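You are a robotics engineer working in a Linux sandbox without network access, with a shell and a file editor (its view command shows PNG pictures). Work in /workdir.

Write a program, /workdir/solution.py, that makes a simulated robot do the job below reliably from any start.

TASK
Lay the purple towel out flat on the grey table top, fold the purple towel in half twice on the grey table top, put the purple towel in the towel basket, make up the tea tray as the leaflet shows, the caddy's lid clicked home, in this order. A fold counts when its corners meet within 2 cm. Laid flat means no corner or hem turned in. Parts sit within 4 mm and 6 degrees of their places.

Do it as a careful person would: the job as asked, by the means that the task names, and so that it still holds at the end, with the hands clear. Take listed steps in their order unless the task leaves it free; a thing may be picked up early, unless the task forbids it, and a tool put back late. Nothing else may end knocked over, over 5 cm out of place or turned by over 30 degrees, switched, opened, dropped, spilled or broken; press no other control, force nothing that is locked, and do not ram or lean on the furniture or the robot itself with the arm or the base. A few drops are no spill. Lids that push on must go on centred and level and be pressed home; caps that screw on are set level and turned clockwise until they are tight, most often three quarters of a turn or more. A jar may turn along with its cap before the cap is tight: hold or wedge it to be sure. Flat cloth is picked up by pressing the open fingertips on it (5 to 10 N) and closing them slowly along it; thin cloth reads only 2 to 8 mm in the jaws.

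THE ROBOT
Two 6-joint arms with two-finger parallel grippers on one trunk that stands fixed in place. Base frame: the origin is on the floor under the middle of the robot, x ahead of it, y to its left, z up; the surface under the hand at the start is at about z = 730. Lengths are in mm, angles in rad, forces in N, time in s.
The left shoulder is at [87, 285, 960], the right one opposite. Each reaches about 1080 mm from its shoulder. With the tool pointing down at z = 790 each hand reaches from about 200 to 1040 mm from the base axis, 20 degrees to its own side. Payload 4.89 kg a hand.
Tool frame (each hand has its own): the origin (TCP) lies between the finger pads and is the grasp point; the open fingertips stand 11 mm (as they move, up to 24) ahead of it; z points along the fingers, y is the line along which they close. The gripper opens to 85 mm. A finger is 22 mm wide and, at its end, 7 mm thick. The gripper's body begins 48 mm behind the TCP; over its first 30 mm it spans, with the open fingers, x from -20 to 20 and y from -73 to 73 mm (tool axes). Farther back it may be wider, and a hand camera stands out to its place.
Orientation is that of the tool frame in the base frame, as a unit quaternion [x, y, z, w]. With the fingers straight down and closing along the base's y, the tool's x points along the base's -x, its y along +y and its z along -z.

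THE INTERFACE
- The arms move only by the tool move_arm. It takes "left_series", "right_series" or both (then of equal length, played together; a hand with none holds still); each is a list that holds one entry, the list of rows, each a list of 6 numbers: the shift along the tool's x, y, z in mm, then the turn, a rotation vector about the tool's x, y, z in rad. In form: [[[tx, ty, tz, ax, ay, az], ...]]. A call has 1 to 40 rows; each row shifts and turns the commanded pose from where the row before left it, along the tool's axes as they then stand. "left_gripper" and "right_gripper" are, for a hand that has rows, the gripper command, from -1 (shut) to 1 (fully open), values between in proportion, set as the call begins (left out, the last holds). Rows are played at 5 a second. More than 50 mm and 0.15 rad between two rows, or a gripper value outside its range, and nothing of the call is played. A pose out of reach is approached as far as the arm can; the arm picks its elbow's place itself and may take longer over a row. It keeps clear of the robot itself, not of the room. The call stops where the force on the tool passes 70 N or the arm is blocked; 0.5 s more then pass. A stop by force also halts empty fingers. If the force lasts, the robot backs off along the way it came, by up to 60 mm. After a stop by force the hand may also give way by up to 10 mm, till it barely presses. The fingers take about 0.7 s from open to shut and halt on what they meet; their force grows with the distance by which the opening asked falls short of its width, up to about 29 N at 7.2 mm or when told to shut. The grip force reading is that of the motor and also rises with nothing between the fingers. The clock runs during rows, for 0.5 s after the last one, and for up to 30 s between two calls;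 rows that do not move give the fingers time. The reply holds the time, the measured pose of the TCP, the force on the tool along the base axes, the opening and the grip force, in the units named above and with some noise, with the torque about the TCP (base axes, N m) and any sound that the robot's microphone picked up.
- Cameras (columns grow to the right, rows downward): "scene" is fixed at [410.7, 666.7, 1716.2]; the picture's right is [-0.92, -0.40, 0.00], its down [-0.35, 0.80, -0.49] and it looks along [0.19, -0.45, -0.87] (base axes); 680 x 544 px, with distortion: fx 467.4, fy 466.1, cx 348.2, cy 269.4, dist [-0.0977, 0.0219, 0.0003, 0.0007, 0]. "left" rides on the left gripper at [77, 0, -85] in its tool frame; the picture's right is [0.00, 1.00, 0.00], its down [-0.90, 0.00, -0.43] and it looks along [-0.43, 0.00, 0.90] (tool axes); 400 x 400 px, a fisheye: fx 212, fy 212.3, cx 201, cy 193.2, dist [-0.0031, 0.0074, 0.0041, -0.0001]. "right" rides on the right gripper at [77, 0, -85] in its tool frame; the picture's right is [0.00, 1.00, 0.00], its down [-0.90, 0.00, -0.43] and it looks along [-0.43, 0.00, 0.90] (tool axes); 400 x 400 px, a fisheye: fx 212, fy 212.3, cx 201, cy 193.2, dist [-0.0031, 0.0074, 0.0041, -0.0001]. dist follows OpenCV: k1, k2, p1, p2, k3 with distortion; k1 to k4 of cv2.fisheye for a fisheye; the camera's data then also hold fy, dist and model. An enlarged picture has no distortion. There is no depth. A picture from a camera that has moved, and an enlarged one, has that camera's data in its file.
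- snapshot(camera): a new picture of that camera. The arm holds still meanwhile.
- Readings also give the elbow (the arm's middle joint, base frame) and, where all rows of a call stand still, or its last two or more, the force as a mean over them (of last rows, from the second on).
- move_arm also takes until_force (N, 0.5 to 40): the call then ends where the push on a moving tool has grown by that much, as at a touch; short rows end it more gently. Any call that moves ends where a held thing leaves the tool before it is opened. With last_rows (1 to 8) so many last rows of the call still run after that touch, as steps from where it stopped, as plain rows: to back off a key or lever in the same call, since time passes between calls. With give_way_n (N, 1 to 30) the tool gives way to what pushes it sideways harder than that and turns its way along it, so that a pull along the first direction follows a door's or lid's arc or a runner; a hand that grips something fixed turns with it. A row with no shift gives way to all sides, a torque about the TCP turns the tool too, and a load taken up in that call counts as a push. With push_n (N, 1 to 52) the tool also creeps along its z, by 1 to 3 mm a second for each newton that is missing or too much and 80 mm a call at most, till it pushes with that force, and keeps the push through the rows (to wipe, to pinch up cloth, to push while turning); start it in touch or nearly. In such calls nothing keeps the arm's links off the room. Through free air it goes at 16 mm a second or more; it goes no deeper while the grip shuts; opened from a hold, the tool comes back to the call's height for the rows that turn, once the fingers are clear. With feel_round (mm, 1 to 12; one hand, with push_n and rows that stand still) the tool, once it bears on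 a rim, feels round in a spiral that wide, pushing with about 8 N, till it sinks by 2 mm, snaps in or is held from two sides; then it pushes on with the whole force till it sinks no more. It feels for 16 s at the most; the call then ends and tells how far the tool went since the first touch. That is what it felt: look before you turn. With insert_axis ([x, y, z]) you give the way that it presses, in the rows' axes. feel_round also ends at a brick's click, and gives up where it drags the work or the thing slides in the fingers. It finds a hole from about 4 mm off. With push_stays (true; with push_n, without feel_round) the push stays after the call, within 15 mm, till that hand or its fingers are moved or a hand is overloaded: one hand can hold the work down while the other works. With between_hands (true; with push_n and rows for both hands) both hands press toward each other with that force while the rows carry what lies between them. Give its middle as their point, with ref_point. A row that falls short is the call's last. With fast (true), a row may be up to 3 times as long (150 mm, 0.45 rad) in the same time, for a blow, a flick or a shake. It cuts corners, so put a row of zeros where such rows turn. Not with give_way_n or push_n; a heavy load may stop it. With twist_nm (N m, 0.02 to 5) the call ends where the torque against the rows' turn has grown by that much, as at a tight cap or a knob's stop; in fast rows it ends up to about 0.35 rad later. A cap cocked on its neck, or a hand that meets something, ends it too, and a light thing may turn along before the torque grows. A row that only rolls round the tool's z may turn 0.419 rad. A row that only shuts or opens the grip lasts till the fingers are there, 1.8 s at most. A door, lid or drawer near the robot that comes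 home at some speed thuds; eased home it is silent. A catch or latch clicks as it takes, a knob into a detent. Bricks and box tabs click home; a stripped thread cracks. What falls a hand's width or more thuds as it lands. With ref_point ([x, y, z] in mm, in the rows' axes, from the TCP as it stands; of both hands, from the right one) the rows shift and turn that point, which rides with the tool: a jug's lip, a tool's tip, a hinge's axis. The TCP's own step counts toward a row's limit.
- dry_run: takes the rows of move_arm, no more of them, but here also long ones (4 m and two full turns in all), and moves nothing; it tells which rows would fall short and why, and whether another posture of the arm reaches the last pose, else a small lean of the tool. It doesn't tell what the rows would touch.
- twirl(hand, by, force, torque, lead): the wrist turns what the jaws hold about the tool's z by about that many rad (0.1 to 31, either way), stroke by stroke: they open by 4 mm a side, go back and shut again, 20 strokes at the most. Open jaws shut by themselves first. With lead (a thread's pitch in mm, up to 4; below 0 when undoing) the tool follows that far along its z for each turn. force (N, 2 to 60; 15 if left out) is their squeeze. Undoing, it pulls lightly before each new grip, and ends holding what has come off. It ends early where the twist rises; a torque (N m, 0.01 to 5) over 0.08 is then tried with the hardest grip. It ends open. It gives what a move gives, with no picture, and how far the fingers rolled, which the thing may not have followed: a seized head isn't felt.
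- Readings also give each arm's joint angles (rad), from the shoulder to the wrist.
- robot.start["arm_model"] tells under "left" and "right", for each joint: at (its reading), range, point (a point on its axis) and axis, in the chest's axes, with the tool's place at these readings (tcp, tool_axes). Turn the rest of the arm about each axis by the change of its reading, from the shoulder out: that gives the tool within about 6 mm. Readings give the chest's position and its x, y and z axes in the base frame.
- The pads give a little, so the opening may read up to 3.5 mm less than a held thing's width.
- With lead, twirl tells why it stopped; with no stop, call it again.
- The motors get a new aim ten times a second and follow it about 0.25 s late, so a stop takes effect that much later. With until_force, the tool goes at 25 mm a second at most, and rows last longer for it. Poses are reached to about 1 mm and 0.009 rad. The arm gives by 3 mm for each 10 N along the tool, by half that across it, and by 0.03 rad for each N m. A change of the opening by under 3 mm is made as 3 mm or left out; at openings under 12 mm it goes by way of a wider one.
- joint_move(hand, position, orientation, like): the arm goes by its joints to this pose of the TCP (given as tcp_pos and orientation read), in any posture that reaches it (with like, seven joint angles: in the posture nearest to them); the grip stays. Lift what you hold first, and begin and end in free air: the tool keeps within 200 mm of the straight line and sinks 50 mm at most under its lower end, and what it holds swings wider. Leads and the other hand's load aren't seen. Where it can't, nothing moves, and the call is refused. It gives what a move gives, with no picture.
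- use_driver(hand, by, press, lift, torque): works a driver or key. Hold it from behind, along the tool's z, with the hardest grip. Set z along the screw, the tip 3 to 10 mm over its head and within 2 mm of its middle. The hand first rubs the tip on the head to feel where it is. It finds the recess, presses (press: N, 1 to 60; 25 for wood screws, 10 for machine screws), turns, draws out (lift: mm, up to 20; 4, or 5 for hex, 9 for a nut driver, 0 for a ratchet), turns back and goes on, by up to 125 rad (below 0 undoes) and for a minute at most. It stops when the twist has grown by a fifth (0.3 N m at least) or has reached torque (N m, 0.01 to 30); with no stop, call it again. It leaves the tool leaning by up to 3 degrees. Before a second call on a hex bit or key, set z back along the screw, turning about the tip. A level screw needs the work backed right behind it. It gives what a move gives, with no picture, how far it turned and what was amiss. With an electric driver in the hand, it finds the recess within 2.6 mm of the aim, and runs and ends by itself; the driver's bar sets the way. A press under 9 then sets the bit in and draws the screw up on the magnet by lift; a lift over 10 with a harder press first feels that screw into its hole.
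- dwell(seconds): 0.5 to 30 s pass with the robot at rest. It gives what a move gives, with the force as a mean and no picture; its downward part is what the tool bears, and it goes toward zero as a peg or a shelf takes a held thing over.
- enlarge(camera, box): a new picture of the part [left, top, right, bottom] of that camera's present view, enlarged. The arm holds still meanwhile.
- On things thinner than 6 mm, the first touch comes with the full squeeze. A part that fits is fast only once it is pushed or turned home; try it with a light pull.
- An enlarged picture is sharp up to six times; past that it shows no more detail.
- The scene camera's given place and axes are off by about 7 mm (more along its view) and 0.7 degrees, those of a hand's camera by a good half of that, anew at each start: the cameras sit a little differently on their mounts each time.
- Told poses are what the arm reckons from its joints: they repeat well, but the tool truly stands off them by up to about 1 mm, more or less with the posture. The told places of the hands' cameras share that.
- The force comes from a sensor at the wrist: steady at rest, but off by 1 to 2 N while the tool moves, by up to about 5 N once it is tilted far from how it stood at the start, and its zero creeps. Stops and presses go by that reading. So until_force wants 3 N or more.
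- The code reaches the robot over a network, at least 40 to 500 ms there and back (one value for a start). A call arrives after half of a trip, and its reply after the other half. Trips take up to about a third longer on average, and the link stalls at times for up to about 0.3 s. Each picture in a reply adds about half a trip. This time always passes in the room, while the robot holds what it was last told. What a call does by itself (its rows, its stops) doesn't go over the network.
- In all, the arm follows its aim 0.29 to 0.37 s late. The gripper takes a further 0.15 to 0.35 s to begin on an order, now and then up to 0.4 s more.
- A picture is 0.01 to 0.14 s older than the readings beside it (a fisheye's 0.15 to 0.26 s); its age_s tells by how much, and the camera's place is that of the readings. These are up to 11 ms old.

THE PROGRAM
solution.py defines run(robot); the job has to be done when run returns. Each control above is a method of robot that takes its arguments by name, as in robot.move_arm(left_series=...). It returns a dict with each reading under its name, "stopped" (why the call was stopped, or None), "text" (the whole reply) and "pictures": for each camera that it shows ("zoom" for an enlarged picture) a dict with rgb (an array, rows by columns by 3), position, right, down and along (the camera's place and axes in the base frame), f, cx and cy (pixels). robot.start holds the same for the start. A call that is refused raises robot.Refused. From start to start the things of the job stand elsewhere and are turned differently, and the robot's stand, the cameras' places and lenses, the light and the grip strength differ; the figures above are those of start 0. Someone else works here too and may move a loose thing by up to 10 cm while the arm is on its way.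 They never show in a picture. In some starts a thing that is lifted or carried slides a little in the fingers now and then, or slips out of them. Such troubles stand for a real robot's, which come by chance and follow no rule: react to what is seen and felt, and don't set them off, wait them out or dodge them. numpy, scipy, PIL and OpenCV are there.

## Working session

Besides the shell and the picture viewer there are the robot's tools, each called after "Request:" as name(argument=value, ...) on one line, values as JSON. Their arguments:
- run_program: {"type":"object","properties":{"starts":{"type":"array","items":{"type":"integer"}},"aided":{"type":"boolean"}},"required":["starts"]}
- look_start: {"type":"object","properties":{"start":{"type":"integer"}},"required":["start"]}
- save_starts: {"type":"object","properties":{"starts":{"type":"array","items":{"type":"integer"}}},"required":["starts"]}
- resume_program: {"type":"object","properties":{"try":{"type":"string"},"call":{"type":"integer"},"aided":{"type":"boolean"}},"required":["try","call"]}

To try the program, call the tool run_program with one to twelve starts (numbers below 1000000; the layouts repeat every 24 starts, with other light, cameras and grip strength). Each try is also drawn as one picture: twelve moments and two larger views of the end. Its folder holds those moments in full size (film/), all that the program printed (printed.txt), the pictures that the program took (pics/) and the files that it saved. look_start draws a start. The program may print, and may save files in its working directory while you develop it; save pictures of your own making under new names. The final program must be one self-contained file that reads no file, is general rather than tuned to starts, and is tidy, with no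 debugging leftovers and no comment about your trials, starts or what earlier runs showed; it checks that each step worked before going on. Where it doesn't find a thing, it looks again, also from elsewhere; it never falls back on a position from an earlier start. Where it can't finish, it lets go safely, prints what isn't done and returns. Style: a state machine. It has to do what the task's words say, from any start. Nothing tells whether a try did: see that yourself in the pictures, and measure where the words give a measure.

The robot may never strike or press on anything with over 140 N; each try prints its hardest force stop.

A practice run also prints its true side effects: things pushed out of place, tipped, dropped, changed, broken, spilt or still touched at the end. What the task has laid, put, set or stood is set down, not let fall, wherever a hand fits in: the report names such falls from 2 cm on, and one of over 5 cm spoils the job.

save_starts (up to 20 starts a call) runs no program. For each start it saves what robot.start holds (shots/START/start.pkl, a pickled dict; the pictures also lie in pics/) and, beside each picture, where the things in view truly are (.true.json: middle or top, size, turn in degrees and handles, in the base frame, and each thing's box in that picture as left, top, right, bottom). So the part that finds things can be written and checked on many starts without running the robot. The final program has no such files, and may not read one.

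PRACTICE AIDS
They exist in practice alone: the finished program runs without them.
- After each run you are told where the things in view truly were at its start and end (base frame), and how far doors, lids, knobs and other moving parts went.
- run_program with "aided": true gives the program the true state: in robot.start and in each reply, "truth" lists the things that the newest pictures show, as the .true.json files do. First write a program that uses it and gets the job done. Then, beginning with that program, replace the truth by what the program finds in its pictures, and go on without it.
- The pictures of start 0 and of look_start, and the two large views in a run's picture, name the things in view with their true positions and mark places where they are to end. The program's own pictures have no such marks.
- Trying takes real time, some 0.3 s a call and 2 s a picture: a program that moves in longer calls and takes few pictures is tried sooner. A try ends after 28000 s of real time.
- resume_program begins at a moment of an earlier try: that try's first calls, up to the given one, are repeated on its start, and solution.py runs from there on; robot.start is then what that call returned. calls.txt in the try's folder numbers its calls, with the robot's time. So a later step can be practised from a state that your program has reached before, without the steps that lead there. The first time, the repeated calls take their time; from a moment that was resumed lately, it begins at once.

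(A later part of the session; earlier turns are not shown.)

```bash
cd /workdir && cat src/g_job.py src/dev.py && cat exp/b1.py exp/full.py mk.sh
```

```text
# ----------------------------------------------------------------------- job

class Job:
    """The state machine: each state does one step, checks it and names the next state."""

    MOST_VISITS = {"survey": 16, "make_room": 40, "spread": 10, "turn_pad": 6, "assemble": 45, "recover": 30}

    def __init__(self, robot):
        self.rig, self.world = Rig(robot), World()
        self.surveyor = Surveyor(self.rig, self.world)
        self.planner = Planner(self.rig, self.world)
        self.mover = Mover(self.rig, self.world)
        self.towel = Towel(self.rig, self.world)
        self.failures = (Trouble, robot.Refused, ArithmeticError, LookupError, ValueError, cv2.error)
        self.corners = None
        self.tray_home = None
        self.stowed = False

    def run(self, state="survey"):
        visits = Counter()
        while state:
            visits[state] += 1
            if visits[state] > self.MOST_VISITS.get(state, 60):
                print(f"Giving up: too many tries at '{state}'.")
                break
            STATE(self, state)
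            try:
                state = getattr(self, state)()
            except Replan as reason:
                print(f"Planning anew: {reason}.")
            except self.failures as reason:
                print(f"Trouble in '{state}': {reason}.")
                NOTE("TROUBLE", state, reason, TRACE(reason))
                state = "recover"
        self.finish()

    # States

    def survey(self):
        missing = self.surveyor.survey()
        NOTE("missing", missing)
        if self.stowed:
            return "return_tray"
        if "towel" in missing:
            raise Trouble("the towel was not found")
        return "make_room"

    def make_room(self):
        """Clear the folding place, one part at a time, and slide the tray aside if need be."""
        world, towel = self.world, self.towel
        towel.look(towel.middle())
        towel.zone, shift = self.choose_folding_place()
        NOTE("zone", towel.zone, shift)

        hand = towel.landing()[-1]

        def gap(points):
            return np.min([box_gap(points, towel.zone, 0, np.full(2, TOWEL_SIDE / 2)) - 48,
                           -depth_inside(world.towel, points[:, :2]) - 35, self.tray_lane(points, shift),
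                           segment_gap(points, hand, backed_off(hand, 150)) - 50], 0)

        self.clear(gap)
        if shift:
            self.surveyor.measure_tray()
            if self.tray_home is None:
                self.tray_home = world.tray
            self.mover.slide_tray(shift)
            self.surveyor.measure_tray()
        return self.judge_towel(towel.middle())

    def judge_towel(self, centre):
        """Look at the towel and name the state that it needs next."""
        self.corners = self.towel.tidy_corners(self.towel.look(centre))
        if JUDGED(self):
            return "return_tray"
        if self.corners is None:
            return "spread"
        if self.towel.in_basket():
            self.stowed = True
            return "return_tray"
        if self.towel.folds < 2:
            return ("fold_first", "fold_second")[self.towel.folds]
        inward = self.towel.open_corner(self.corners)[1]
        return "stow" if abs(bearing(inward) - Towel.PAD_BEARING) < 20 else "turn_pad"

    def spread(self):
        self.towel.spread()
        return self.judge_towel(self.towel.zone)

    def fold_first(self):
        self.towel.fold_first(self.corners)
        return self.judge_towel(self.corners.T @ [3, 3, 1, 1] / 8)

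    def fold_second(self):
        self.towel.fold_second(self.corners)
        return self.judge_towel(self.corners.T @ [3, 1, 1, 3] / 8)

    def turn_pad(self):
        return self.judge_towel(self.towel.turn_pad(self.corners))

    def stow(self):
        self.world.basket = self.surveyor.measure("basket", self.world.basket)
        self.towel.stow(self.corners)
        return self.judge_towel(self.world.basket[:2])

    def return_tray(self):
        world = self.world
        self.surveyor.measure_tray()
        if self.tray_home is not None:
            shift = self.tray_home[1] - world.tray[1]
            if abs(shift) > 12:
                self.clear(lambda points: self.tray_lane(points, shift))
                self.mover.slide_tray(shift)
                return "return_tray"
            self.tray_home = None
        return "assemble"

    def assemble(self):
        """Make one move toward the leaflet's next step."""
        world, planner = self.world, self.planner
        step = next((step for step in LEAFLET if not world.seated(step)), None)
        if step is None:
            return "inspect"
        seat = world.seat(step)
        parts = sorted((part for part in world.loose_parts() if part.kind == step.kind),
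                       key=lambda part: distance(part.place, seat))
        if not parts:
            raise Trouble(f"the {step.kind} was not found")
        self.clear(lambda points: box_gap(points, world.tray, world.tray[3], TRAY_HALF - 12))
        move = first(planner.to_seat(part, seat) for part in parts)
        if move:
            NOTE("seat", move.part.kind, move.part.place, move.side, move.grasp.at(move.part.place), move.target)
            self.mover.seat(move, step)
            move.part.step = step
            self.surveyor.measure_tray()
            self.surveyor.check_seat(move.part)
            return "assemble"
        neighbours = sorted((other for other in world.loose_parts() if other not in parts),
                            key=lambda other: distance(other.place, parts[0].place))
        move = first(chain((planner.to_spot(part, seat=seat) for part in parts),
                           (planner.to_spot(other, lambda points: np.linalg.norm(points - parts[0].place[:2], axis=1) - 150)
                            for other in neighbours[:2])))
        if move is None:
            raise Trouble(f"the {step.kind} cannot be reached")
        NOTE("relay", move.part.kind, move.part.place, move.side, move.grasp.at(move.part.place), move.target)
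        self.mover.park(move)
        return "assemble"

    def inspect(self):
        """A last look at the finished tray."""
        if not all(map(self.world.seated, LEAFLET)):
            return "assemble"
        self.surveyor.measure_tray()
        for part in self.world.top_parts():
            self.surveyor.check_seat(part)
        return None

    def recover(self):
        """Put down whatever is held and take the hands out, so that the table can be read anew."""
        for step in (self.towel.lay_down, self.mover.put_back, self.rig.withdraw):
            try:
                step()
            except self.failures as reason:
                print(f"Trouble while recovering: {reason}.")
        self.towel.holders, self.mover.holding = [], None
        return "survey"

    def finish(self):
        self.recover()
        try:
            self.rig.rest(*SIDES)
        except self.failures as reason:
            print(f"The hands did not reach their rest: {reason}.")
        undone = ["the towel"] * (not self.stowed) + [step.kind for step in LEAFLET if not self.world.seated(step)]
        print("Not done: " + ", ".join(undone) + "." if undone else "The job is done.")

    # Helpers

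    def choose_folding_place(self):
        """Where the towel will lie flat, and how far the tray has to make room for it."""
        world, half = self.world, np.full(2, TOWEL_SIDE / 2)
        x = world.front + Towel.NEAR_HEM + half[0]
        tray, basket = wall_discs(world.tray, TRAY_HALF, 20), wall_discs(world.basket, BASKET_HALF, 28)
        away = np.sign(world.tray[1] - world.basket[1])
        choices = []
        for shift, y in product(away * np.arange(0, 200, 10), np.arange(world.right + 200, world.left - 200, 5)):
            zone = np.array([x, y])
            spare = min(box_gap(tray[:, :2] + [0, shift], zone, 0, half).min() - 22,
                        box_gap(basket, zone, 0, half).min() - 42)
            if spare > -12 and all(self.rig.arms[side].reaches(np.array([x + half[0], y + sign * half[1], 760, 0, 0, 0]))
                                  for side, sign in zip(SIDES, (1, -1))):
                crowd = sum(box_gap(part.place, zone, 0, half) < 78 for part in world.loose_parts())
                choices.append((100 * (shift != 0) + abs(shift) + 12 * crowd - 3 * min(spare, 12) - 10 * min(spare, 0), y, shift))
        if not choices:
            raise Trouble("there is no room to spread the towel")
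        _, y, shift = min(choices)
        return np.array([x, y]), shift

    def tray_lane(self, points, shift):
        """How far points are from what the tray and the hand need to slide by a shift."""
        tray = self.world.tray
        if not shift:
            return np.full(len(points), np.inf)
        gaps = [box_gap(points, tray[:2] + [0, shift * share], tray[3], TRAY_HALF) - 12 for share in (0.5, 1)]
        hand = tray[:2] + [0, shift + np.sign(shift) * 120]
        return np.min([*gaps, np.linalg.norm(points[:, :2] - hand, axis=1) - 60], 0)

    def clear(self, gap):
        """Park the loose parts that reach into a region, given by the distance from it."""
        for _ in range(len(LEAFLET) + 1):
            in_the_way = [part for part in self.world.loose_parts() if (gap(part.discs()) < part.discs()[:, 2]).any()]
            if not in_the_way:
                return
            move = first(self.planner.to_spot(part, lambda points: gap(points) - 8)
                         for part in sorted(in_the_way, key=lambda part: -part.place[1]))
            if move is None:
                break
            NOTE("park", move.part.kind, move.part.place, move.side, move.grasp.at(move.part.place), move.target)
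            self.mover.park(move)
        raise Trouble(f"the {in_the_way[0].kind} cannot be moved out of the way")


def first(candidates):
    return next(filter(None, candidates), None)


def run(robot):
    Job(robot).run()
# ======================= DEV ONLY =======================
import json, os, pickle, time, sys
def start_no():
    try: return int(os.getcwd().split('start')[-1])
    except Exception: return 0
LOG=open('log.txt','a') if 'runs' in os.getcwd() else sys.stdout
def log(*a):
    np.set_printoptions(precision=1,suppress=True,linewidth=200)
    print(*a,file=LOG,flush=True)
class Spy:
    """wraps robot: logs calls, keeps truth"""
    def __init__(s,robot):
        s.robot=robot; s.start=robot.start; s.Refused=robot.Refused; s.truth={}; s.n=0; s.note(robot.start); s.t0=time.time()
    def note(s,r):
        L=r.get('truth') or []
        for n in {t['name'] for t in L}:
            new=[t for t in L if t['name']==n]
            if n=='celadon cup' and len(new)==1 and n in s.truth:
                old=sorted(s.truth[n],key=lambda t:distance(t['centre'],new[0]['centre']))
                if len(old)==2: new=new+old[1:]
                elif distance(old[0]['centre'],new[0]['centre'])>50: new=new+old
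            s.truth[n]=new
    def __getattr__(s,name):
        f=getattr(s.robot,name)
        def g(**k):
            r=f(**k); s.n+=1; s.note(r); s.last=r
            if name=='move_arm':
                for h in SIDES:
                    if h+'_series' in k:
                        p=pose_from(r[h+'_tcp_pos'],Rotation.from_quat(r[h+'_orientation']).as_matrix())
                        log(f"   #{s.n} {r['clock']} {h[0]} {np.round(p,1).tolist()} F{r[h+'_contact_force']} w{r[h+'_grip_width']} g{r[h+'_grip_force']} j{r[h+'_joint angles'][6]*57.3:.0f}",{a:b for a,b in k.items() if not a.endswith(('series','gripper'))} or '',(r['stopped'] or '')[:90],[l[:300] for l in r['text'].split('\n') if l.split(':')[0] not in r] or '')
            else: log(f'   #{s.n} {name} {k}')
            return r
        return g
def keep(name,view,**extra):
    with open(name+'.pkl','wb') as f: pickle.dump(dict(picture={k:v for k,v in view.picture.items() if k!='rgb'},png=cv2.imencode('.png',view.rgb)[1],**extra),f)
def NOTE(*a): log('  *',*[round(float(x),2) if isinstance(x,(float,np.floating)) else x for x in a])
NAMES={'teapot':'clay teapot','strainer':'tea strainer','teapot lid':'clay teapot lid','caddy':'copper caddy','inner lid':'inner caddy lid','outer lid':'outer caddy lid','cup':'celadon cup','sweet':'wrapped sweet','tray':'lacquer tea tray','basket':'towel basket'}
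def true_place(spy,kind,near):
    L=spy.truth.get(NAMES[kind])
    if not L: return None
    t=min(L,key=lambda t:distance(t['centre'],near)); c=np.array(t['centre'][:2],float)
    if kind=='teapot': c-=turned([-10,-21.5],t['yaw'])
    return np.array([*c,t['foot_top_z'][0],t['yaw'],t['tilt']])
KN=[0]
def KEEP(view,outline): KN[0]+=1; keep(f'towel{KN[0]}',view,outline=outline,grey=view.grey,position=view.position,axes=view.axes)
TUNES={}
def TUNE(k,v): return TUNES.get(k,v)
def towel_truth(spy,label):
    t=spy.truth['purple towel'][0]; k=np.array(t['own_corners']); log('TOWEL',label,k.astype(int).tolist(),t['lies_open'],t['top_z']); return k
def world_errors(spy,world):
    for kind,p in [('tray',world.tray),('basket',world.basket)]+[(q.kind,q.place) for q in world.parts]:
        t=true_place(spy,kind,p)
        if t is not None: log('  err',kind,p,t[:2]-p[:2],round(wrap(t[3]-p[3],90 if kind=='basket' else 360),1) if kind in('tray','basket','teapot','sweet') else '')
def dump_state(job,name='state.pkl'):
    w=job.world; d={k:v for k,v in vars(w).items() if k!='parts'}
    d['parts']=[(p.kind,p.place,None if p.step is None else [i for i,s in enumerate(LEAFLET) if s is p.step][0]) for p in w.parts]
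    pickle.dump((d,job.rig.mounts,job.rig.greys,job.towel.zone,job.tray_home,job.towel.folds,job.stowed,job.corners,job.towel.last_held),open(name,'wb'))
def load_state(job,state):
    d,job.rig.mounts,job.rig.greys,job.towel.zone,job.tray_home,job.towel.folds,job.stowed,job.corners=state[:8]; job.towel.last_held=state[8] if len(state)>8 else []
    vars(job.world).update(d); job.world.parts=[Part(k,np.array(p),None if i is None else LEAFLET[i]) for k,p,i in d['parts']]
    job.rig.arms['right'].right_limit=job.world.right+30; job.surveyor.calibrated=set(SIDES)

SPY=[None]
def spread_of(k): return max(distance(a,b) for a in k for b in k)
def STATE(job,state):
    spy=SPY[0]
    if spy.n-getattr(spy,'n0',0)>TUNE('calls',750): raise RuntimeError('dev call limit')
    log(f'=== {state} call {spy.n} real {time.time()-spy.t0:.0f}')
    if job.world.tray is not None:
        try: dump_state(job,f'state{spy.n}.pkl')
        except Exception as e: log('dump',e)
def JUDGED(job):
    spy=SPY[0]
    if 'purple towel' in spy.truth:
        t=spy.truth['purple towel'][0]; k=np.array(t['own_corners'])
        log('TOWEL folds',job.towel.folds,'ok' if job.corners is not None else 'BAD','spread %.0f'%spread_of(k),k.astype(int).tolist(),t['lies_open'],t['top_z'])
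    if job.corners is None and TUNE('skip',0) and (job.towel.spreads>=TUNE('skip',0) or job.towel.overhang()<40):
        log('SKIP towel'); job.stowed=True; return True
def KEEP_PART(view,part,seat,found):
    KN[0]+=1; spy=SPY[0]; t=true_place(spy,part.kind,seat); tt=true_place(spy,'tray',seat)
    keep(f'part{KN[0]}',view,kind=part.kind,seat=seat,found=found,true=t,grey=view.grey,position=view.position,axes=view.axes)
    if t is not None and tt is not None:
        s=local_point(tt[:4],(*part.step.seat,0)); log('PART',part.kind,'true off',t[:2]-s[:2],'z',t[2],'yaw',round(wrap(t[3]-tt[3]),1),'tilt',t[4],'tray err',tt[:2]-SPY[1].world.tray[:2])
def resumed(robot):
    spy=Spy(robot); spy.n=spy.n0=CALL0
    pics={h:spy.snapshot(camera=h)['pictures'][h] for h in SIDES}
    r=spy.move_arm(left_series=[[[0.]*6]],right_series=[[[0.]*6]])
    spy.start={**r,'pictures':pics,'arm_model':MODEL}
    job=Job(spy); SPY[:]=[spy,job]; load_state(job,SAVED); return spy,job
def dev_run(robot,at=None):
    import traceback
    if at: spy,job=resumed(robot)
    else: spy=Spy(robot); job=Job(spy); SPY[:]=[spy,job]
    job.MOST_VISITS={**job.MOST_VISITS,'survey':TUNE('surveys',5)}
    if TUNE('only','')=='tray': job.stowed=True
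    if TUNE('only','')=='towel': job.return_tray=lambda: None
    try: job.run(*([at] if at else []))
    except Exception: log(traceback.format_exc()); print(traceback.format_exc())
    log('real',time.time()-spy.t0)
def KEEP_FAIL(view,kind,place):
    KN[0]+=1; keep(f'fail{KN[0]}',view,kind=kind,place=place,grey=view.grey,position=view.position,axes=view.axes); log('saved fail',KN[0])
def TRUE_OFF(kind,expected,pose):
    t=true_place(SPY[0],kind,expected)
    return '' if t is None else ('true',turned(t[:3]-expected[:3],-pose[3]),'tilt',t[4])

def shot(spy,side,name,target=None,radius=60):
    rig=SPY[1].rig
    v=rig.picture(side,np.array(target,float),radius); cv2.imwrite(name+'.png',np.ascontiguousarray(v.rgb[...,::-1])); return v
def rel(spy,label):
    t=spy.truth['purple towel'][0]; k=np.array(t['own_corners'])
    log('CORNERS',label,'spread %.0f'%spread_of(k),k[0].astype(int).tolist(),(k[1:]-k[0]).astype(int).tolist(),t['lies_open'],t['top_z'],'mid',t['centre']); return k
def peek(spy,label):
    spy.snapshot(camera='scene'); return rel(spy,label)
def watch(side,target,az,dist,elev):
    rig=SPY[1].rig
    cam=np.array(target,float)-dist*np.array([*(heading(az)*np.cos(np.radians(elev))),-np.sin(np.radians(elev))])
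    pose=np.array([*cam,az,90-elev-25.5,0]); pose=shifted(pose,-tool_axes(pose)@CAMERA_ON_TOOL)
    log('watch',pose,rig.arms[side].reaches(pose)); rig.travel({side:pose},grip=85,wait=3)
def TRACE(e):
    import traceback
    return '' if isinstance(e,Trouble) else 'UNEXPECTED '+traceback.format_exc()
def run(robot):
    A,B,C,D=dict(splay=0),dict(splay=45),dict(splay=45,press=0),dict(splay=45,hem=True)
    TUNES.update(surveys=6,skip=3)
    TUNES.update({78:A,81:B,82:C,83:D,84:A,85:B,86:C,87:D,89:A,90:B,91:C,92:D}[start_no()]); log(TUNES)
    dev_run(robot)
def run(robot):
    TUNES.update(surveys=4)
    dev_run(robot)
#!/bin/bash
# dev build: core modules + dev + experiment
cd /workdir; cat $(ls src/[a-z]*_*.py | LC_ALL=C sort -t_ -k1,1) src/dev.py "$@" > solution.py; python3 -c "import solution"
```

```bash
cd /workdir && cat src/a_geometry.py src/a2_view.py src/a3_things.py src/a4_world.py
```

```text
"""Fold the purple towel into its basket, then make up the tea tray.

Lengths are in mm and angles in degrees, in the robot's base frame. A tool pose
is [x, y, z, yaw, lean, roll]: with all angles zero the fingers point straight
down and close along y. Lean tips them toward the yawed x, roll toward the yawed y.
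"""
from collections import Counter
from dataclasses import dataclass
from itertools import chain, product

import cv2
import numpy as np
from scipy.optimize import least_squares
from scipy.spatial.transform import Rotation

SIDES = ("left", "right")
OTHER = {"left": "right", "right": "left"}
UP = np.array([0.0, 0.0, 1.0])
TOOL_DOWN = np.diag([-1.0, 1.0, -1.0])
CAMERA_ON_TOOL = np.array([77.0, 0.0, -85.0])
FULL_OPEN = 85.0
TABLE_Z = 730.0
TABLE_LENGTH = 1360.0
TABLE_MARGIN = 10.0


class Trouble(Exception):
    """A step did not work and has to be tried afresh."""


class Slip(Trouble):
    """The hand felt something leave its fingers."""


class Replan(Trouble):
    """A step has to be planned anew, but what is known of the table still holds."""


# ---------------------------------------------------------------- geometry

def unit(vector):
    vector = np.asarray(vector, float)
    return vector / max(np.linalg.norm(vector), 1e-9)


def distance(a, b):
    return float(np.linalg.norm(np.asarray(a, float)[:2] - np.asarray(b, float)[:2]))


def heading(angle):
    angle = np.radians(angle)
    return np.stack([np.cos(angle), np.sin(angle)], -1)


def bearing(vector):
    return float(np.degrees(np.arctan2(vector[1], vector[0])))


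def wrap(angle, period=360.0):
    return (angle + period / 2) % period - period / 2


def turned(points, angle):
    """Points (x, y or x, y, z) turned about the vertical."""
    points = np.array(points, float)
    cos, sin = heading(angle)
    points[..., :2] = points[..., :2] @ np.array([[cos, sin], [-sin, cos]])
    return points


def at_height(points, z):
    points = np.asarray(points, float)[..., :2]
    return np.concatenate([points, np.broadcast_to(z, points.shape[:-1])[..., None]], -1)


def segment_gap(points, a, b):
    """Distance of points from the line segment a-b, in plan."""
    offsets = np.asarray(points, float)[..., :2] - a[:2]
    along = b[:2] - a[:2]
    share = np.clip(offsets @ along / max(along @ along, 1e-9), 0, 1)
    return np.linalg.norm(offsets - share[..., None] * along, axis=-1)


def box_gap(points, centre, yaw, half):
    """Distance of points from a rectangle, in plan; negative inside."""
    excess = np.abs(turned(np.asarray(points, float)[..., :2] - centre[:2], -yaw)) - half
    return np.linalg.norm(np.maximum(excess, 0), axis=-1) + np.minimum(excess.max(-1), 0)


def rotation(vector):
    return cv2.Rodrigues(np.array(vector, float))[0]


def tool_axes(pose):
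    yaw, lean, roll = np.radians(pose[3:])
    return rotation([0, 0, yaw]) @ rotation([roll, -lean, 0]) @ TOOL_DOWN


def pose_from(position, axes):
    fingers = axes[:, 2]
    tilt = unit(fingers[:2]) * np.arccos(np.clip(-fingers[2], -1, 1))
    upright = rotation([-tilt[1], tilt[0], 0]) @ axes @ TOOL_DOWN
    yaw = bearing(upright[:2, 0])
    return np.array([*position, yaw, *np.degrees(turned(tilt, -yaw))])


def shifted(pose, shift):
    return np.concatenate([pose[:3] + shift, pose[3:]])


def with_height(pose, z):
    return shifted(pose, UP * (z - pose[2]))


def backed_off(pose, length):
    return shifted(pose, -length * tool_axes(pose)[:, 2])


def carried(pose, start, end):
    """A pose moved along with a thing that goes from one place (x, y, z, yaw) to another."""
    turn = end[3] - start[3]
    return np.array([*(end[:3] + turned(pose[:3] - start[:3], turn)), pose[3] + turn, *pose[4:]])


def local_point(place, offset):
    """A point given in a thing's own frame, in the base frame."""
    return place[:3] + turned(offset, place[3])


def tips_ahead(width):
    """How far the fingertips stand ahead of the TCP at an opening."""
    return float(np.interp(width, [0, 20, 40, 60, 85], [24, 23.5, 21.5, 18, 11]))


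def tip_pose(tip, width, yaw, lean=0.0, roll=0.0):
    """The tool pose that puts the middle of the fingertips at a point."""
    return backed_off(np.array([*tip, yaw, lean, roll], float), tips_ahead(width))


def gripper_points(width):
    """Points on the gripper's hull, in tool axes."""
    half, tip = width / 2, tips_ahead(width)
    rows = [(11, half + 1, tip), (11, half + 7, tip), (8, half + 14, tip - 6),
            (11, half + 7, tip - 20), (8, half + 14, tip - 22), (13, half + 14, tip - 40),
            (15, half + 33, tip - 45), (15, (half + 105) / 2, tip - 68), (15, 71, tip - 88),
            (20, 20, -48), (38, 20, -100), (20, 38, -100), (45, 20, -170), (20, 45, -170)]
    points = [(sx * x, sy * y, z) for x, y, z in rows for sx in (-1, 0, 1) for sy in (-1, 1)]
    camera = [(63, -93), (85, -82), (100, -110), (-31, -83), (-57, -83)]
    return np.array(points + [(x, y, z) for x, z in camera for y in (-19, 0, 19)], float)


# ------------------------------------------------------------------ pictures

# Colours as a range of hue and a least saturation, both taken against the table's grey.
COLOURS = {"purple": (-100, -35, 0.15), "red": (-30, 15, 0.14), "clay": (5, 32, 0.18),
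           "copper": (32, 60, 0.22), "warm": (10, 110, 0.16), "yellow": (55, 110, 0.16),
           "green": (120, 205, 0.11)}
# Greys as a greatest saturation; steel takes on some colour from what it mirrors.
GREYS = {"plain": 0.17, "steel": 0.3}


class View:
    """A picture with its camera, corrected for how the camera sits on its mount."""

    def __init__(self, picture, mount=np.zeros(6), grey=None):
        self.picture = picture
        self.rgb = np.asarray(picture["rgb"])
        axes = np.array([picture["right"], picture["down"], picture["along"]], float).T
        self.position = picture["position"] + axes @ mount[:3]
        self.axes = axes @ rotation(np.radians(mount[3:]))
        self.focal = np.array([picture["f"], picture.get("fy", picture["f"])], float)
        self.middle = np.array([picture["cx"], picture["cy"]], float)
        self.fisheye = picture["dist"] if picture.get("model") == "fisheye" else None
        self.tones = np.log(cv2.GaussianBlur(self.rgb.astype(np.float32), (0, 0), 0.8) + 12)
        self.grey = self._commonest_grey() if grey is None else grey
        self.masks = {}

    def _commonest_grey(self):
        tones = self.tones.reshape(-1, 3)
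        tones = tones[tones[:, 1] > np.median(tones[:, 1]) - 0.3]
        tints = -np.diff(tones, axis=1)
        tint = np.array([0.05, 0.09])
        for window in (0.22, 0.12, 0.06, 0.04):
            apart = np.linalg.norm(tints - tint, axis=1)
            near = apart <= max(window, apart.min())
            tint = np.median(tints[near], 0)
        return np.median(tones[near, 1]) + np.array([tint[0], 0, -tint[1]])

    def mask(self, colour):
        """Where the picture has one of COLOURS or GREYS, is "dark", or has "no ..." of these."""
        if colour not in self.masks:
            red, green, blue = np.moveaxis(self.tones - self.grey, -1, 0)
            saturation = np.hypot(red - green, green - blue)
            if colour.startswith("no "):
                found = self.mask(colour[3:]) == 0
            elif colour == "dark":
                found = green < -0.55
            elif colour in GREYS:
                found = saturation < GREYS[colour]
            else:
                first, last, least = COLOURS[colour]
                hue = np.degrees(np.arctan2(green - blue, red - green))
                found = ((hue - first) % 360 < last - first) & (saturation > least)
            self.masks[colour] = found.astype(np.float32)
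        return self.masks[colour]

    def project(self, points):
        local = (np.asarray(points, float) - self.position) @ self.axes
        if self.fisheye is None:
            return local[..., :2] / np.maximum(local[..., 2:], 1e-3) * self.focal + self.middle
        off_axis = np.linalg.norm(local[..., :2], axis=-1, keepdims=True) + 1e-9
        angle = np.arctan2(off_axis, local[..., 2:])
        bent = angle * np.polyval([*self.fisheye[::-1], 1], angle ** 2)
        return local[..., :2] / off_axis * bent * self.focal + self.middle

    def sample(self, image, points):
        """An image's values where points appear in it; zero outside of it."""
        pixels = self.project(points).astype(np.float32).reshape(-1, points.shape[-2], 2)
        image = np.asarray(image, np.float32)
        values = [cv2.remap(image, pixels[first:first + 30000], None, cv2.INTER_LINEAR)
                  for first in range(0, len(pixels), 30000)]
        return np.concatenate(values).reshape(points.shape[:-1] + image.shape[2:])

    def shows(self, points, margin=2):
        pixels = self.project(points)
        return np.all((pixels > margin) & (pixels < self.rgb.shape[0] - 1 - margin), -1)

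    def share(self, colour, points):
        """The share of points that have a colour; zero unless half of them are in view."""
        seen = self.shows(points).sum(-1)
        having = self.sample(self.mask(colour), points).sum(-1)
        return np.where(2 * seen >= points.shape[-2], having / np.maximum(seen, 1), 0)

    def edge_strength(self, points, normals, blur, signed=False):
        """How clearly the picture changes (if signed: brightens) along the normals, up to 1."""
        ahead, behind = points + normals * blur, points - normals * blur
        step = self.sample(self.tones, ahead) - self.sample(self.tones, behind)
        step = step.mean(-1) if signed else np.linalg.norm(step, axis=-1)
        return step / (np.abs(step) + 0.2) * self.shows(ahead) * self.shows(behind)

    def fit(self, shape, place, span, turn_span=0.0, depth_span=None):
        """Move a shape's outline onto the picture's edges, coarse to fine. A place is (x, y, z, yaw).

        Gives the place at its first height, how clear the edges are, and how much
        farther along the line of sight the outline's size says that it is.
        """
        outline, depth_span = shape.outline, depth_span or shape.depth_span
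        lift = UP * outline[0, :, 2].mean()
        middle, yaw, depth = place[:3] + lift, place[3], 0.0
        sight = np.linalg.norm(middle - self.position)
        pixel = sight / self.focal[0]
        size = np.linalg.norm(outline[0, :, :2], axis=-1).max()
        step = min(span / 4, 1.2 + size / 100)
        while True:
            turn_step, depth_step = np.degrees(step / size), step * sight / size / 2
            grid = np.meshgrid(ticks(span, step), ticks(span, step))
            middles = middle + at_height(np.stack(grid, -1).reshape(-1, 2), 0.0)
            trials = []
            for turn, deeper in product(yaw + ticks(turn_span, turn_step),
                                        depth + ticks(depth_span, depth_step)):
                points, normals = turned(outline, turn)
                origins = middles + (middles - self.position) * deeper / sight - lift
                scores = self.edge_strength(points + origins[:, None], normals,
                                            max(step * 0.7, pixel), shape.signed).mean(-1)
                trials.append((scores.max(), tuple(middles[scores.argmax()]), turn, deeper))
            score, middle, yaw, depth = max(trials)
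            if step < 0.2:
                break
            span, turn_span, depth_span = step, min(turn_step, turn_span), min(depth_step, depth_span)
            step /= 2.5
        points, normals = turned(outline, yaw)
        points = points + middle + (middle - self.position) * depth / sight - lift
        clutter = self.edge_strength(points, turned(normals, 90), pixel, shape.signed).mean()
        return np.array([*(middle - lift), yaw]), score - clutter, depth

    def find(self, shape, centre, radius, count=1):
        """The best places of a shape round a point (x, y, z of its foot), with their scores."""
        grid = np.meshgrid(*[ticks(radius, shape.spacing)] * 2)
        spots = centre[:3] + at_height(np.stack(grid, -1).reshape(-1, 2), 0.0)
        spots = spots[self.shows(spots + UP * shape.outline[0, :, 2].mean())]
        found = []
        for yaw in np.arange(0, shape.period or 1, shape.turn_step or 1):
            left, merit = spots, np.ones(len(spots))
            for colour, points, least in shape.patches:
                if len(left):
                    share = self.share(colour, turned(points, yaw) + left[:, None])
                    left, merit = left[share >= least], (merit * np.minimum(share / least, 1.25))[share >= least]
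            if len(left):
                points, normals = turned(shape.outline, yaw)
                merit *= self.edge_strength(points + left[:, None], normals,
                                            shape.spacing * 0.6, shape.signed).mean(-1)
                found += [(value, *spot, yaw) for value, spot in zip(merit, left)]
        found = np.array(sorted(found, reverse=True)).reshape(-1, 5)[:, 1:]
        results = []
        while len(found) and len(results) < count + 2:
            place, score, _ = self.fit(shape, found[0], shape.spacing * 1.2, shape.turn_step)
            results.append((place, score))
            found = found[(np.linalg.norm(found[:, :2] - found[0, :2], axis=1) > shape.spacing * 2.5)
                          | (np.abs(wrap(found[:, 3] - found[0, 3])) > 45)]
        best = []
        for place, score in sorted(results, key=lambda result: -result[1]):
            if score > shape.least_score and all(distance(place, other) > 40 for other, _ in best):
                best.append((place, score))
        return best[:count]


def ticks(span, step):
    count = np.ceil(span / step - 1e-6)
    return np.linspace(-span, span, int(2 * count + 1))


def circle(radius, z, centre=(0, 0), count=48):
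    """An outline: points and the normals at them."""
    normals = at_height(heading(np.arange(count) * 360 / count), 0.0)
    return np.array([normals * radius + [*centre, z], normals])


def rectangle(half, z, centre=(0, 0), spacing=8.0, corner=3.0):
    sides = []
    for quarter in range(4):
        depth, length = half[quarter % 2], half[1 - quarter % 2] - corner
        along = np.linspace(-length, length, int(2 * length / spacing) + 2)
        sides.append(turned([[(depth, y, z) for y in along], [(1, 0, 0)] * len(along)], 90 * quarter))
    outline = joined(*sides)
    outline[0, :, :2] += centre
    return outline


def dark_ring(inner, outer, z, centre):
    inside = circle(inner, z, centre, 24)
    return joined(np.array([inside[0], -inside[1]]), circle(outer, z, centre, 24))


def joined(*outlines):
    return np.concatenate(outlines, 1)


def ring(inner, outer, z, count=24):
    """Points spread evenly over a level ring or disc."""
    order = np.arange(count)
    radii = np.sqrt(inner ** 2 + (outer ** 2 - inner ** 2) * (order + 0.5) / count)
    return at_height(heading(order * 137.5) * radii[:, None], z)


def line(start, end, count=8):
    return np.linspace(start, end, count, dtype=float)


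@dataclass
class Shape:
    """How a thing looks from above: its edges, and patches of (colour, points, least share)."""

    outline: np.ndarray
    patches: list
    signed: bool = False
    least_score: float = 0.25
    spacing: float = 4.0
    period: float = 0.0
    turn_step: float = 0.0
    depth_span: float = 4.0


# -------------------------------------------------------------------- things
# Each thing is described in its own frame: the origin is the middle of its foot.

TRAY_HALF = np.array([120.0, 90.0])
TRAY_FLOOR = 8.0
BASKET_HALF = np.array([105.0, 105.0])
TEAPOT_SEAT, CADDY_SEAT, SWEET_SEAT = (-45, 22), (66, 42), (-62, -60)
CUP_SEATS = ((15, -50), (80, -35))
TOWEL_SIDE = 316.0
LEAFLET_WIDTH = 420.0
HANDLE_SIDES = np.array([line((9 * side, -56, 44), (11.5 * side, -77, 53), 10) for side in (-1, 1)])
BRACKETS = joined(rectangle((45.3, 14.9), 2, spacing=4), rectangle((41, 10.9), 2, spacing=4) * [[[1]], [[-1]]])
BASKET_RIM = joined(rectangle(BASKET_HALF, 28, corner=20), rectangle(BASKET_HALF - 4, 28, corner=20))

SHAPES = {
    "teapot": Shape(joined(circle(27.8, 60), circle(31, 60, count=24)),
                    [("clay", ring(31, 39, 52), 0.55), ("dark", ring(0, 22, 60), 0.5)]),
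    "strainer": Shape(joined(circle(23.6, 38), circle(31.2, 38)),
                      [("dark", ring(12, 22, 38), 0.15), ("steel", ring(0, 30, 38), 0.85),
                       ("no dark", ring(25.5, 29.5, 38), 0.6), ("no green", ring(0, 22, 38), 0.7)]),
    "teapot lid": Shape(circle(29, 8),
                        [("clay", ring(0, 25, 10), 0.8), ("no clay", ring(34, 40, 8), 0.7)]),
    "caddy": Shape(joined(circle(22.2, 64.5), circle(24.8, 64.5, count=24)),
                   [("dark", ring(0, 18, 64), 0.8), ("no warm", ring(0, 18, 64), 0.6),
                    ("warm", circle(27.5, 50, count=24)[0], 0.12)]),
    "inner lid": Shape(joined(circle(25, 8), circle(6.3, 17.5, count=24)),
                       [("yellow", ring(0, 4, 16, 8), 0.6), ("steel", ring(12, 22, 8), 0.7)]),
    "outer lid": Shape(circle(28.7, 31),
                       [("warm", ring(0, 25, 31), 0.6), ("copper", ring(0, 26, 31), 0.2),
                        ("no clay", ring(0, 25, 31), 0.6), ("no warm", ring(40, 46, 20), 0.5)]),
    "cup": Shape(joined(circle(24.8, 56), circle(27.5, 56, count=24)),
                 [("green", ring(17, 26, 56), 0.6), ("no warm", circle(27.5, 50, count=24)[0], 0.92)]),
    "sweet": Shape(rectangle((40, 10), 17, spacing=4),
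                   [("yellow", line((-36, 0, 17), (-28, 0, 17), 3), 0.6),
                    ("yellow", line((28, 0, 17), (36, 0, 17), 3), 0.6),
                    ("no yellow", line((-16, 0, 17), (16, 0, 17)), 0.7),
                    ("no yellow", rectangle((54, 25), 10, spacing=20)[0], 0.7)],
                   period=180, turn_step=8),
    "tray": Shape(joined(rectangle(TRAY_HALF, 20, spacing=12),
                         dark_ring(29.2, 33.6, 10, TEAPOT_SEAT), dark_ring(29.8, 34.2, 10, CADDY_SEAT),
                         *[dark_ring(19.2, 23.5, 10, seat) for seat in CUP_SEATS]),
                  [("red", rectangle(TRAY_HALF - 8, 14, spacing=120, corner=25)[0], 0.55),
                   ("red", rectangle(TRAY_HALF - 6, 16, spacing=30)[0], 0.55),
                   ("no red", rectangle(TRAY_HALF + 12, 16, spacing=30)[0], 0.85)],
                  signed=True, least_score=0.2, spacing=8, period=360, turn_step=4, depth_span=0),
    "tray rim": Shape(rectangle(TRAY_HALF, 20, spacing=5),
                      [("red", rectangle(TRAY_HALF - 6, 16, spacing=30)[0], 0.55)], signed=True, depth_span=0),
    "basket": Shape(BASKET_RIM,
                    [("warm", rectangle(BASKET_HALF - 12, 20, spacing=120, corner=15)[0], 0.85),
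                     ("yellow", ring(0, 90, 4), 0.5),
                     ("no warm", rectangle(BASKET_HALF + 14, 20, spacing=30)[0], 0.7)],
                    least_score=0.15, spacing=8, period=90, turn_step=4.5),
    "full basket": Shape(BASKET_RIM,
                         [("purple", ring(0, 60, 20, 8), 0.3),
                          ("warm", rectangle(BASKET_HALF - 6, 24, spacing=30)[0], 0.4),
                          ("no warm", rectangle(BASKET_HALF + 14, 20, spacing=30)[0], 0.7)],
                         least_score=0.12, spacing=8, period=90, turn_step=4.5),
    "large ring": Shape(dark_ring(29.5, 33.9, 3, (0, 0)), [], signed=True),
    "small ring": Shape(dark_ring(19.2, 23.5, 3, (0, 0)), [], signed=True),
    "brackets": Shape(BRACKETS[:, np.abs(BRACKETS[0, :, 0]) > 22], [], signed=True, least_score=0.15, depth_span=0),
}


@dataclass
class Build:
    """A part's bulk as upright discs (x, y, radius, height), and how the fingers hold it."""

    discs: list
    tip_z: float
    width: float

    def fills(self, opening):
        return abs(opening - self.width) < min(5.0, 0.6 * self.width)


BUILDS = {
    "teapot": Build([(0, 0, 45, 52), (0, 0, 32, 60), (-54, 0, 11, 62),
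                     (0, -54, 11, 54), (0, -66, 12, 60), (0, -77, 13, 66)], 46, 5.7),
    "strainer": Build([(0, 0, 32, 38)], 34, 62),
    "teapot lid": Build([(0, 0, 29, 14), (0, 0, 9, 29)], 19, 15.6),
    "caddy": Build([(0, 0, 29, 64)], 30, 58),
    "inner lid": Build([(0, 0, 25, 8), (0, 0, 7, 18)], 9, 12.9),
    "outer lid": Build([(0, 0, 29, 31)], 15, 56.7),
    "cup": Build([(0, 0, 28, 56)], 36, 55),
    "sweet": Build([(x, 0, 12.5, 17) for x in (-30, -15, 0, 15, 30)], 9, 20),
}


@dataclass
class Step:
    """A step of the leaflet: what goes where on the tray, how high, and into what.

    A part that touches higher above its place than the slack is not in; the rim is that much above it.
    """

    kind: str
    seat: tuple
    z: float
    socket: str
    socket_z: float = TRAY_FLOOR
    slack: float = 2.8
    rim: float = 6.5


LEAFLET = [
    Step("teapot", TEAPOT_SEAT, TRAY_FLOOR, "large ring"),
    Step("strainer", TEAPOT_SEAT, 32, "teapot", slack=7, rim=32),
    Step("teapot lid", TEAPOT_SEAT, 63, "strainer", 32),
    Step("caddy", CADDY_SEAT, TRAY_FLOOR, "large ring"),
    Step("inner lid", CADDY_SEAT, 66, "caddy"),
    Step("outer lid", CADDY_SEAT, 58, "inner lid", 66, slack=7, rim=16.5),
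    Step("cup", CUP_SEATS[0], TRAY_FLOOR, "small ring"),
    Step("cup", CUP_SEATS[1], TRAY_FLOOR, "small ring"),
    Step("sweet", SWEET_SEAT, TRAY_FLOOR, "brackets"),
]


def teapot_yaw(view, place):
    """The turn at which the handle's two sides lie on edges with clay between them, or None."""
    yaws = np.arange(0, 360, 0.5)
    sides = np.array([turned(HANDLE_SIDES, yaw) for yaw in yaws]) + place[:3]
    normals = at_height(heading(yaws), 0.0)[:, None, None]
    edges = np.sqrt(view.edge_strength(sides, normals, 1.2).mean(-1).prod(-1))
    scores = edges * view.share("clay", sides.mean(1))
    return yaws[scores.argmax()] if scores.max() > 0.35 else None


def sweet_yaw(view, place):
    """The turn at which the label's first and densest character lies toward -x."""
    patch = at_height(np.stack(np.meshgrid(np.linspace(-20, -12, 17), ticks(7, 0.5)), -1), 17)
    inks = []
    for yaw in (place[3], place[3] + 180):
        light = view.sample(view.tones.mean(-1), turned(patch, yaw) + place[:3])
        ink = light.max(0) - light
        inks.append(ink.mean() / np.sqrt(ink.max() + 1e-6))
    return place[3] + 180 * int(np.argmax(inks))


def spot(view, kind, centre, radius, count=1):
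    """Where things of a kind stand round a point: a list of (place, score)."""
    found = []
    for place, score in view.find(SHAPES[kind], centre, radius, count):
        yaw = {"teapot": teapot_yaw, "sweet": sweet_yaw}.get(kind, lambda *_: place[3])(view, place)
        if yaw is not None:
            found.append((np.array([*place[:3], wrap(yaw)]), score))
    return found


def confirm(view, kind, place, span=8.0, turn_span=0.0):
    """The exact place of a thing that is expected close to a place, or None."""
    shape = SHAPES[kind]
    place, score = view.fit(shape, place, span, turn_span)[:2]
    for colour, points, least in shape.patches[:1]:
        if view.share(colour, local_point(place, points)) < 0.7 * least:
            return None
    return place if score > shape.least_score else None


def towel_outline(view, centre, z, tray):
    """The outline of the largest purple patch and whether all of it is in view."""
    axis = ticks(330, 1.5)
    points = at_height(np.stack(np.meshgrid(axis, axis), -1) + centre[:2], z)
    purple = (view.sample(view.mask("purple"), points) > 0.5) & (box_gap(points, tray, tray[3], TRAY_HALF) > 0)
    purple = cv2.morphologyEx(purple.astype(np.uint8), cv2.MORPH_CLOSE, np.ones((5, 5), np.uint8))
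    contours, _ = cv2.findContours(purple, cv2.RETR_EXTERNAL, cv2.CHAIN_APPROX_NONE)
    contour = max(contours, key=cv2.contourArea, default=None)
    if contour is None or cv2.contourArea(contour) * 1.5 ** 2 < 60 ** 2:
        return None, False
    outline = points[contour[:, 0, 1], contour[:, 0, 0]]
    return outline[:, :2], bool(view.shows(outline, 4).all())


def area(outline):
    return cv2.contourArea(outline.astype(np.float32))


def depth_inside(outline, points):
    """How far points lie inside an outline; negative outside."""
    contour = outline.astype(np.float32)
    return np.array([cv2.pointPolygonTest(contour, (float(x), float(y)), True) for x, y in points])


# --------------------------------------------------------------------- world

@dataclass(eq=False)
class Part:
    kind: str
    place: np.ndarray
    step: Step = None

    def discs(self):
        discs = np.array(BUILDS[self.kind].discs, float)
        discs[:, :2] = turned(discs[:, :2], self.place[3]) + self.place[:2]
        discs[:, 3] += self.place[2]
        return discs


def wall_discs(place, half, height):
    points = local_point(place, rectangle(half - 1.5, height, spacing=6, corner=0)[0])
    return np.insert(points, 2, 3.5, axis=1)


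class World:
    """Where everything was last seen."""

    def __init__(self):
        self.front = self.left = self.right = None
        self.leaflet = self.tray = self.basket = self.towel = None
        self.parts = []

    def loose_parts(self):
        return [part for part in self.parts if part.step is None]

    def seated(self, step):
        return next((part for part in self.parts if part.step is step), None)

    def top_parts(self):
        """The seated parts that nothing covers."""
        return list({step.seat: self.seated(step) for step in LEAFLET if self.seated(step)}.values())

    def set_tray(self, place):
        """Note the tray's place; what is seated on it goes along."""
        self.tray = place
        for part in self.parts:
            if part.step is not None:
                part.place = self.seat(part.step)

    def seat(self, step):
        return np.array([*local_point(self.tray, (*step.seat, step.z)), self.tray[3]])

    def towel_discs(self):
        low, high = self.towel.min(0), self.towel.max(0)
        grid = np.mgrid[low[0]:high[0]:20, low[1]:high[1]:20].reshape(2, -1).T
        return np.array([(*point, 14, TABLE_Z + min(30 + depth, 58))
                         for point, depth in zip(grid, depth_inside(self.towel, grid)) if depth > 4]).reshape(-1, 4)

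    def discs(self, without=None):
        """Everything on the table as upright discs (x, y, radius, top), but for a part or the "towel"."""
        discs = [wall_discs(self.tray, TRAY_HALF, 20), wall_discs(self.basket, BASKET_HALF, 28)]
        discs += [part.discs() for part in self.parts if part is not without]
        if self.towel is not None and without != "towel":
            discs.append(self.towel_discs())
        return np.concatenate(discs)

    def clearance(self, discs, pose, width):
        """The gripper's least gap to the discs, the table and the leaflet; height counts triple."""
        points = pose[:3] + gripper_points(width) @ tool_axes(pose).T
        discs = discs[np.linalg.norm(discs[:, :2] - pose[:2], axis=1) < 260]
        beside = np.linalg.norm(points[:, None, :2] - discs[:, :2], axis=-1) - discs[:, 2]
        gap = np.maximum(beside, 3 * (points[:, None, 2] - discs[:, 3])).min(initial=99)
        return min(gap, 3 * (points[:, 2].min() - TABLE_Z), self.leaflet_gap(points).min(),
                   points[:, 1].min() - self.right + 30)

    def leaflet_gap(self, points):
        """How far points are before or beside the leaflet, which leans back."""
        x, y, z = turned(points - self.leaflet[:3], -self.leaflet[3]).T
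        return np.maximum(0.45 * z - x - 4, np.abs(y) - LEAFLET_WIDTH / 2 - 12)

    def room(self, discs, spots):
        """How much bare table there is round each spot."""
        gaps = (np.linalg.norm(spots[:, None, :2] - discs[:, :2], axis=-1) - discs[:, 2]).min(1)
        return np.min([gaps, box_gap(spots, self.tray, self.tray[3], TRAY_HALF),
                       box_gap(spots, self.basket, self.basket[3], BASKET_HALF), self.border_gap(spots)], 0)

    def border_gap(self, points):
        """How far points are from the leaflet's foot and, generously, from the table's edges."""
        x, y = points[:, 0], points[:, 1]
        edges = np.min([x - self.front, self.left - y, y - self.right], 0)
        return np.minimum(edges + 18, self.leaflet_gap(at_height(points, TABLE_Z)))
```

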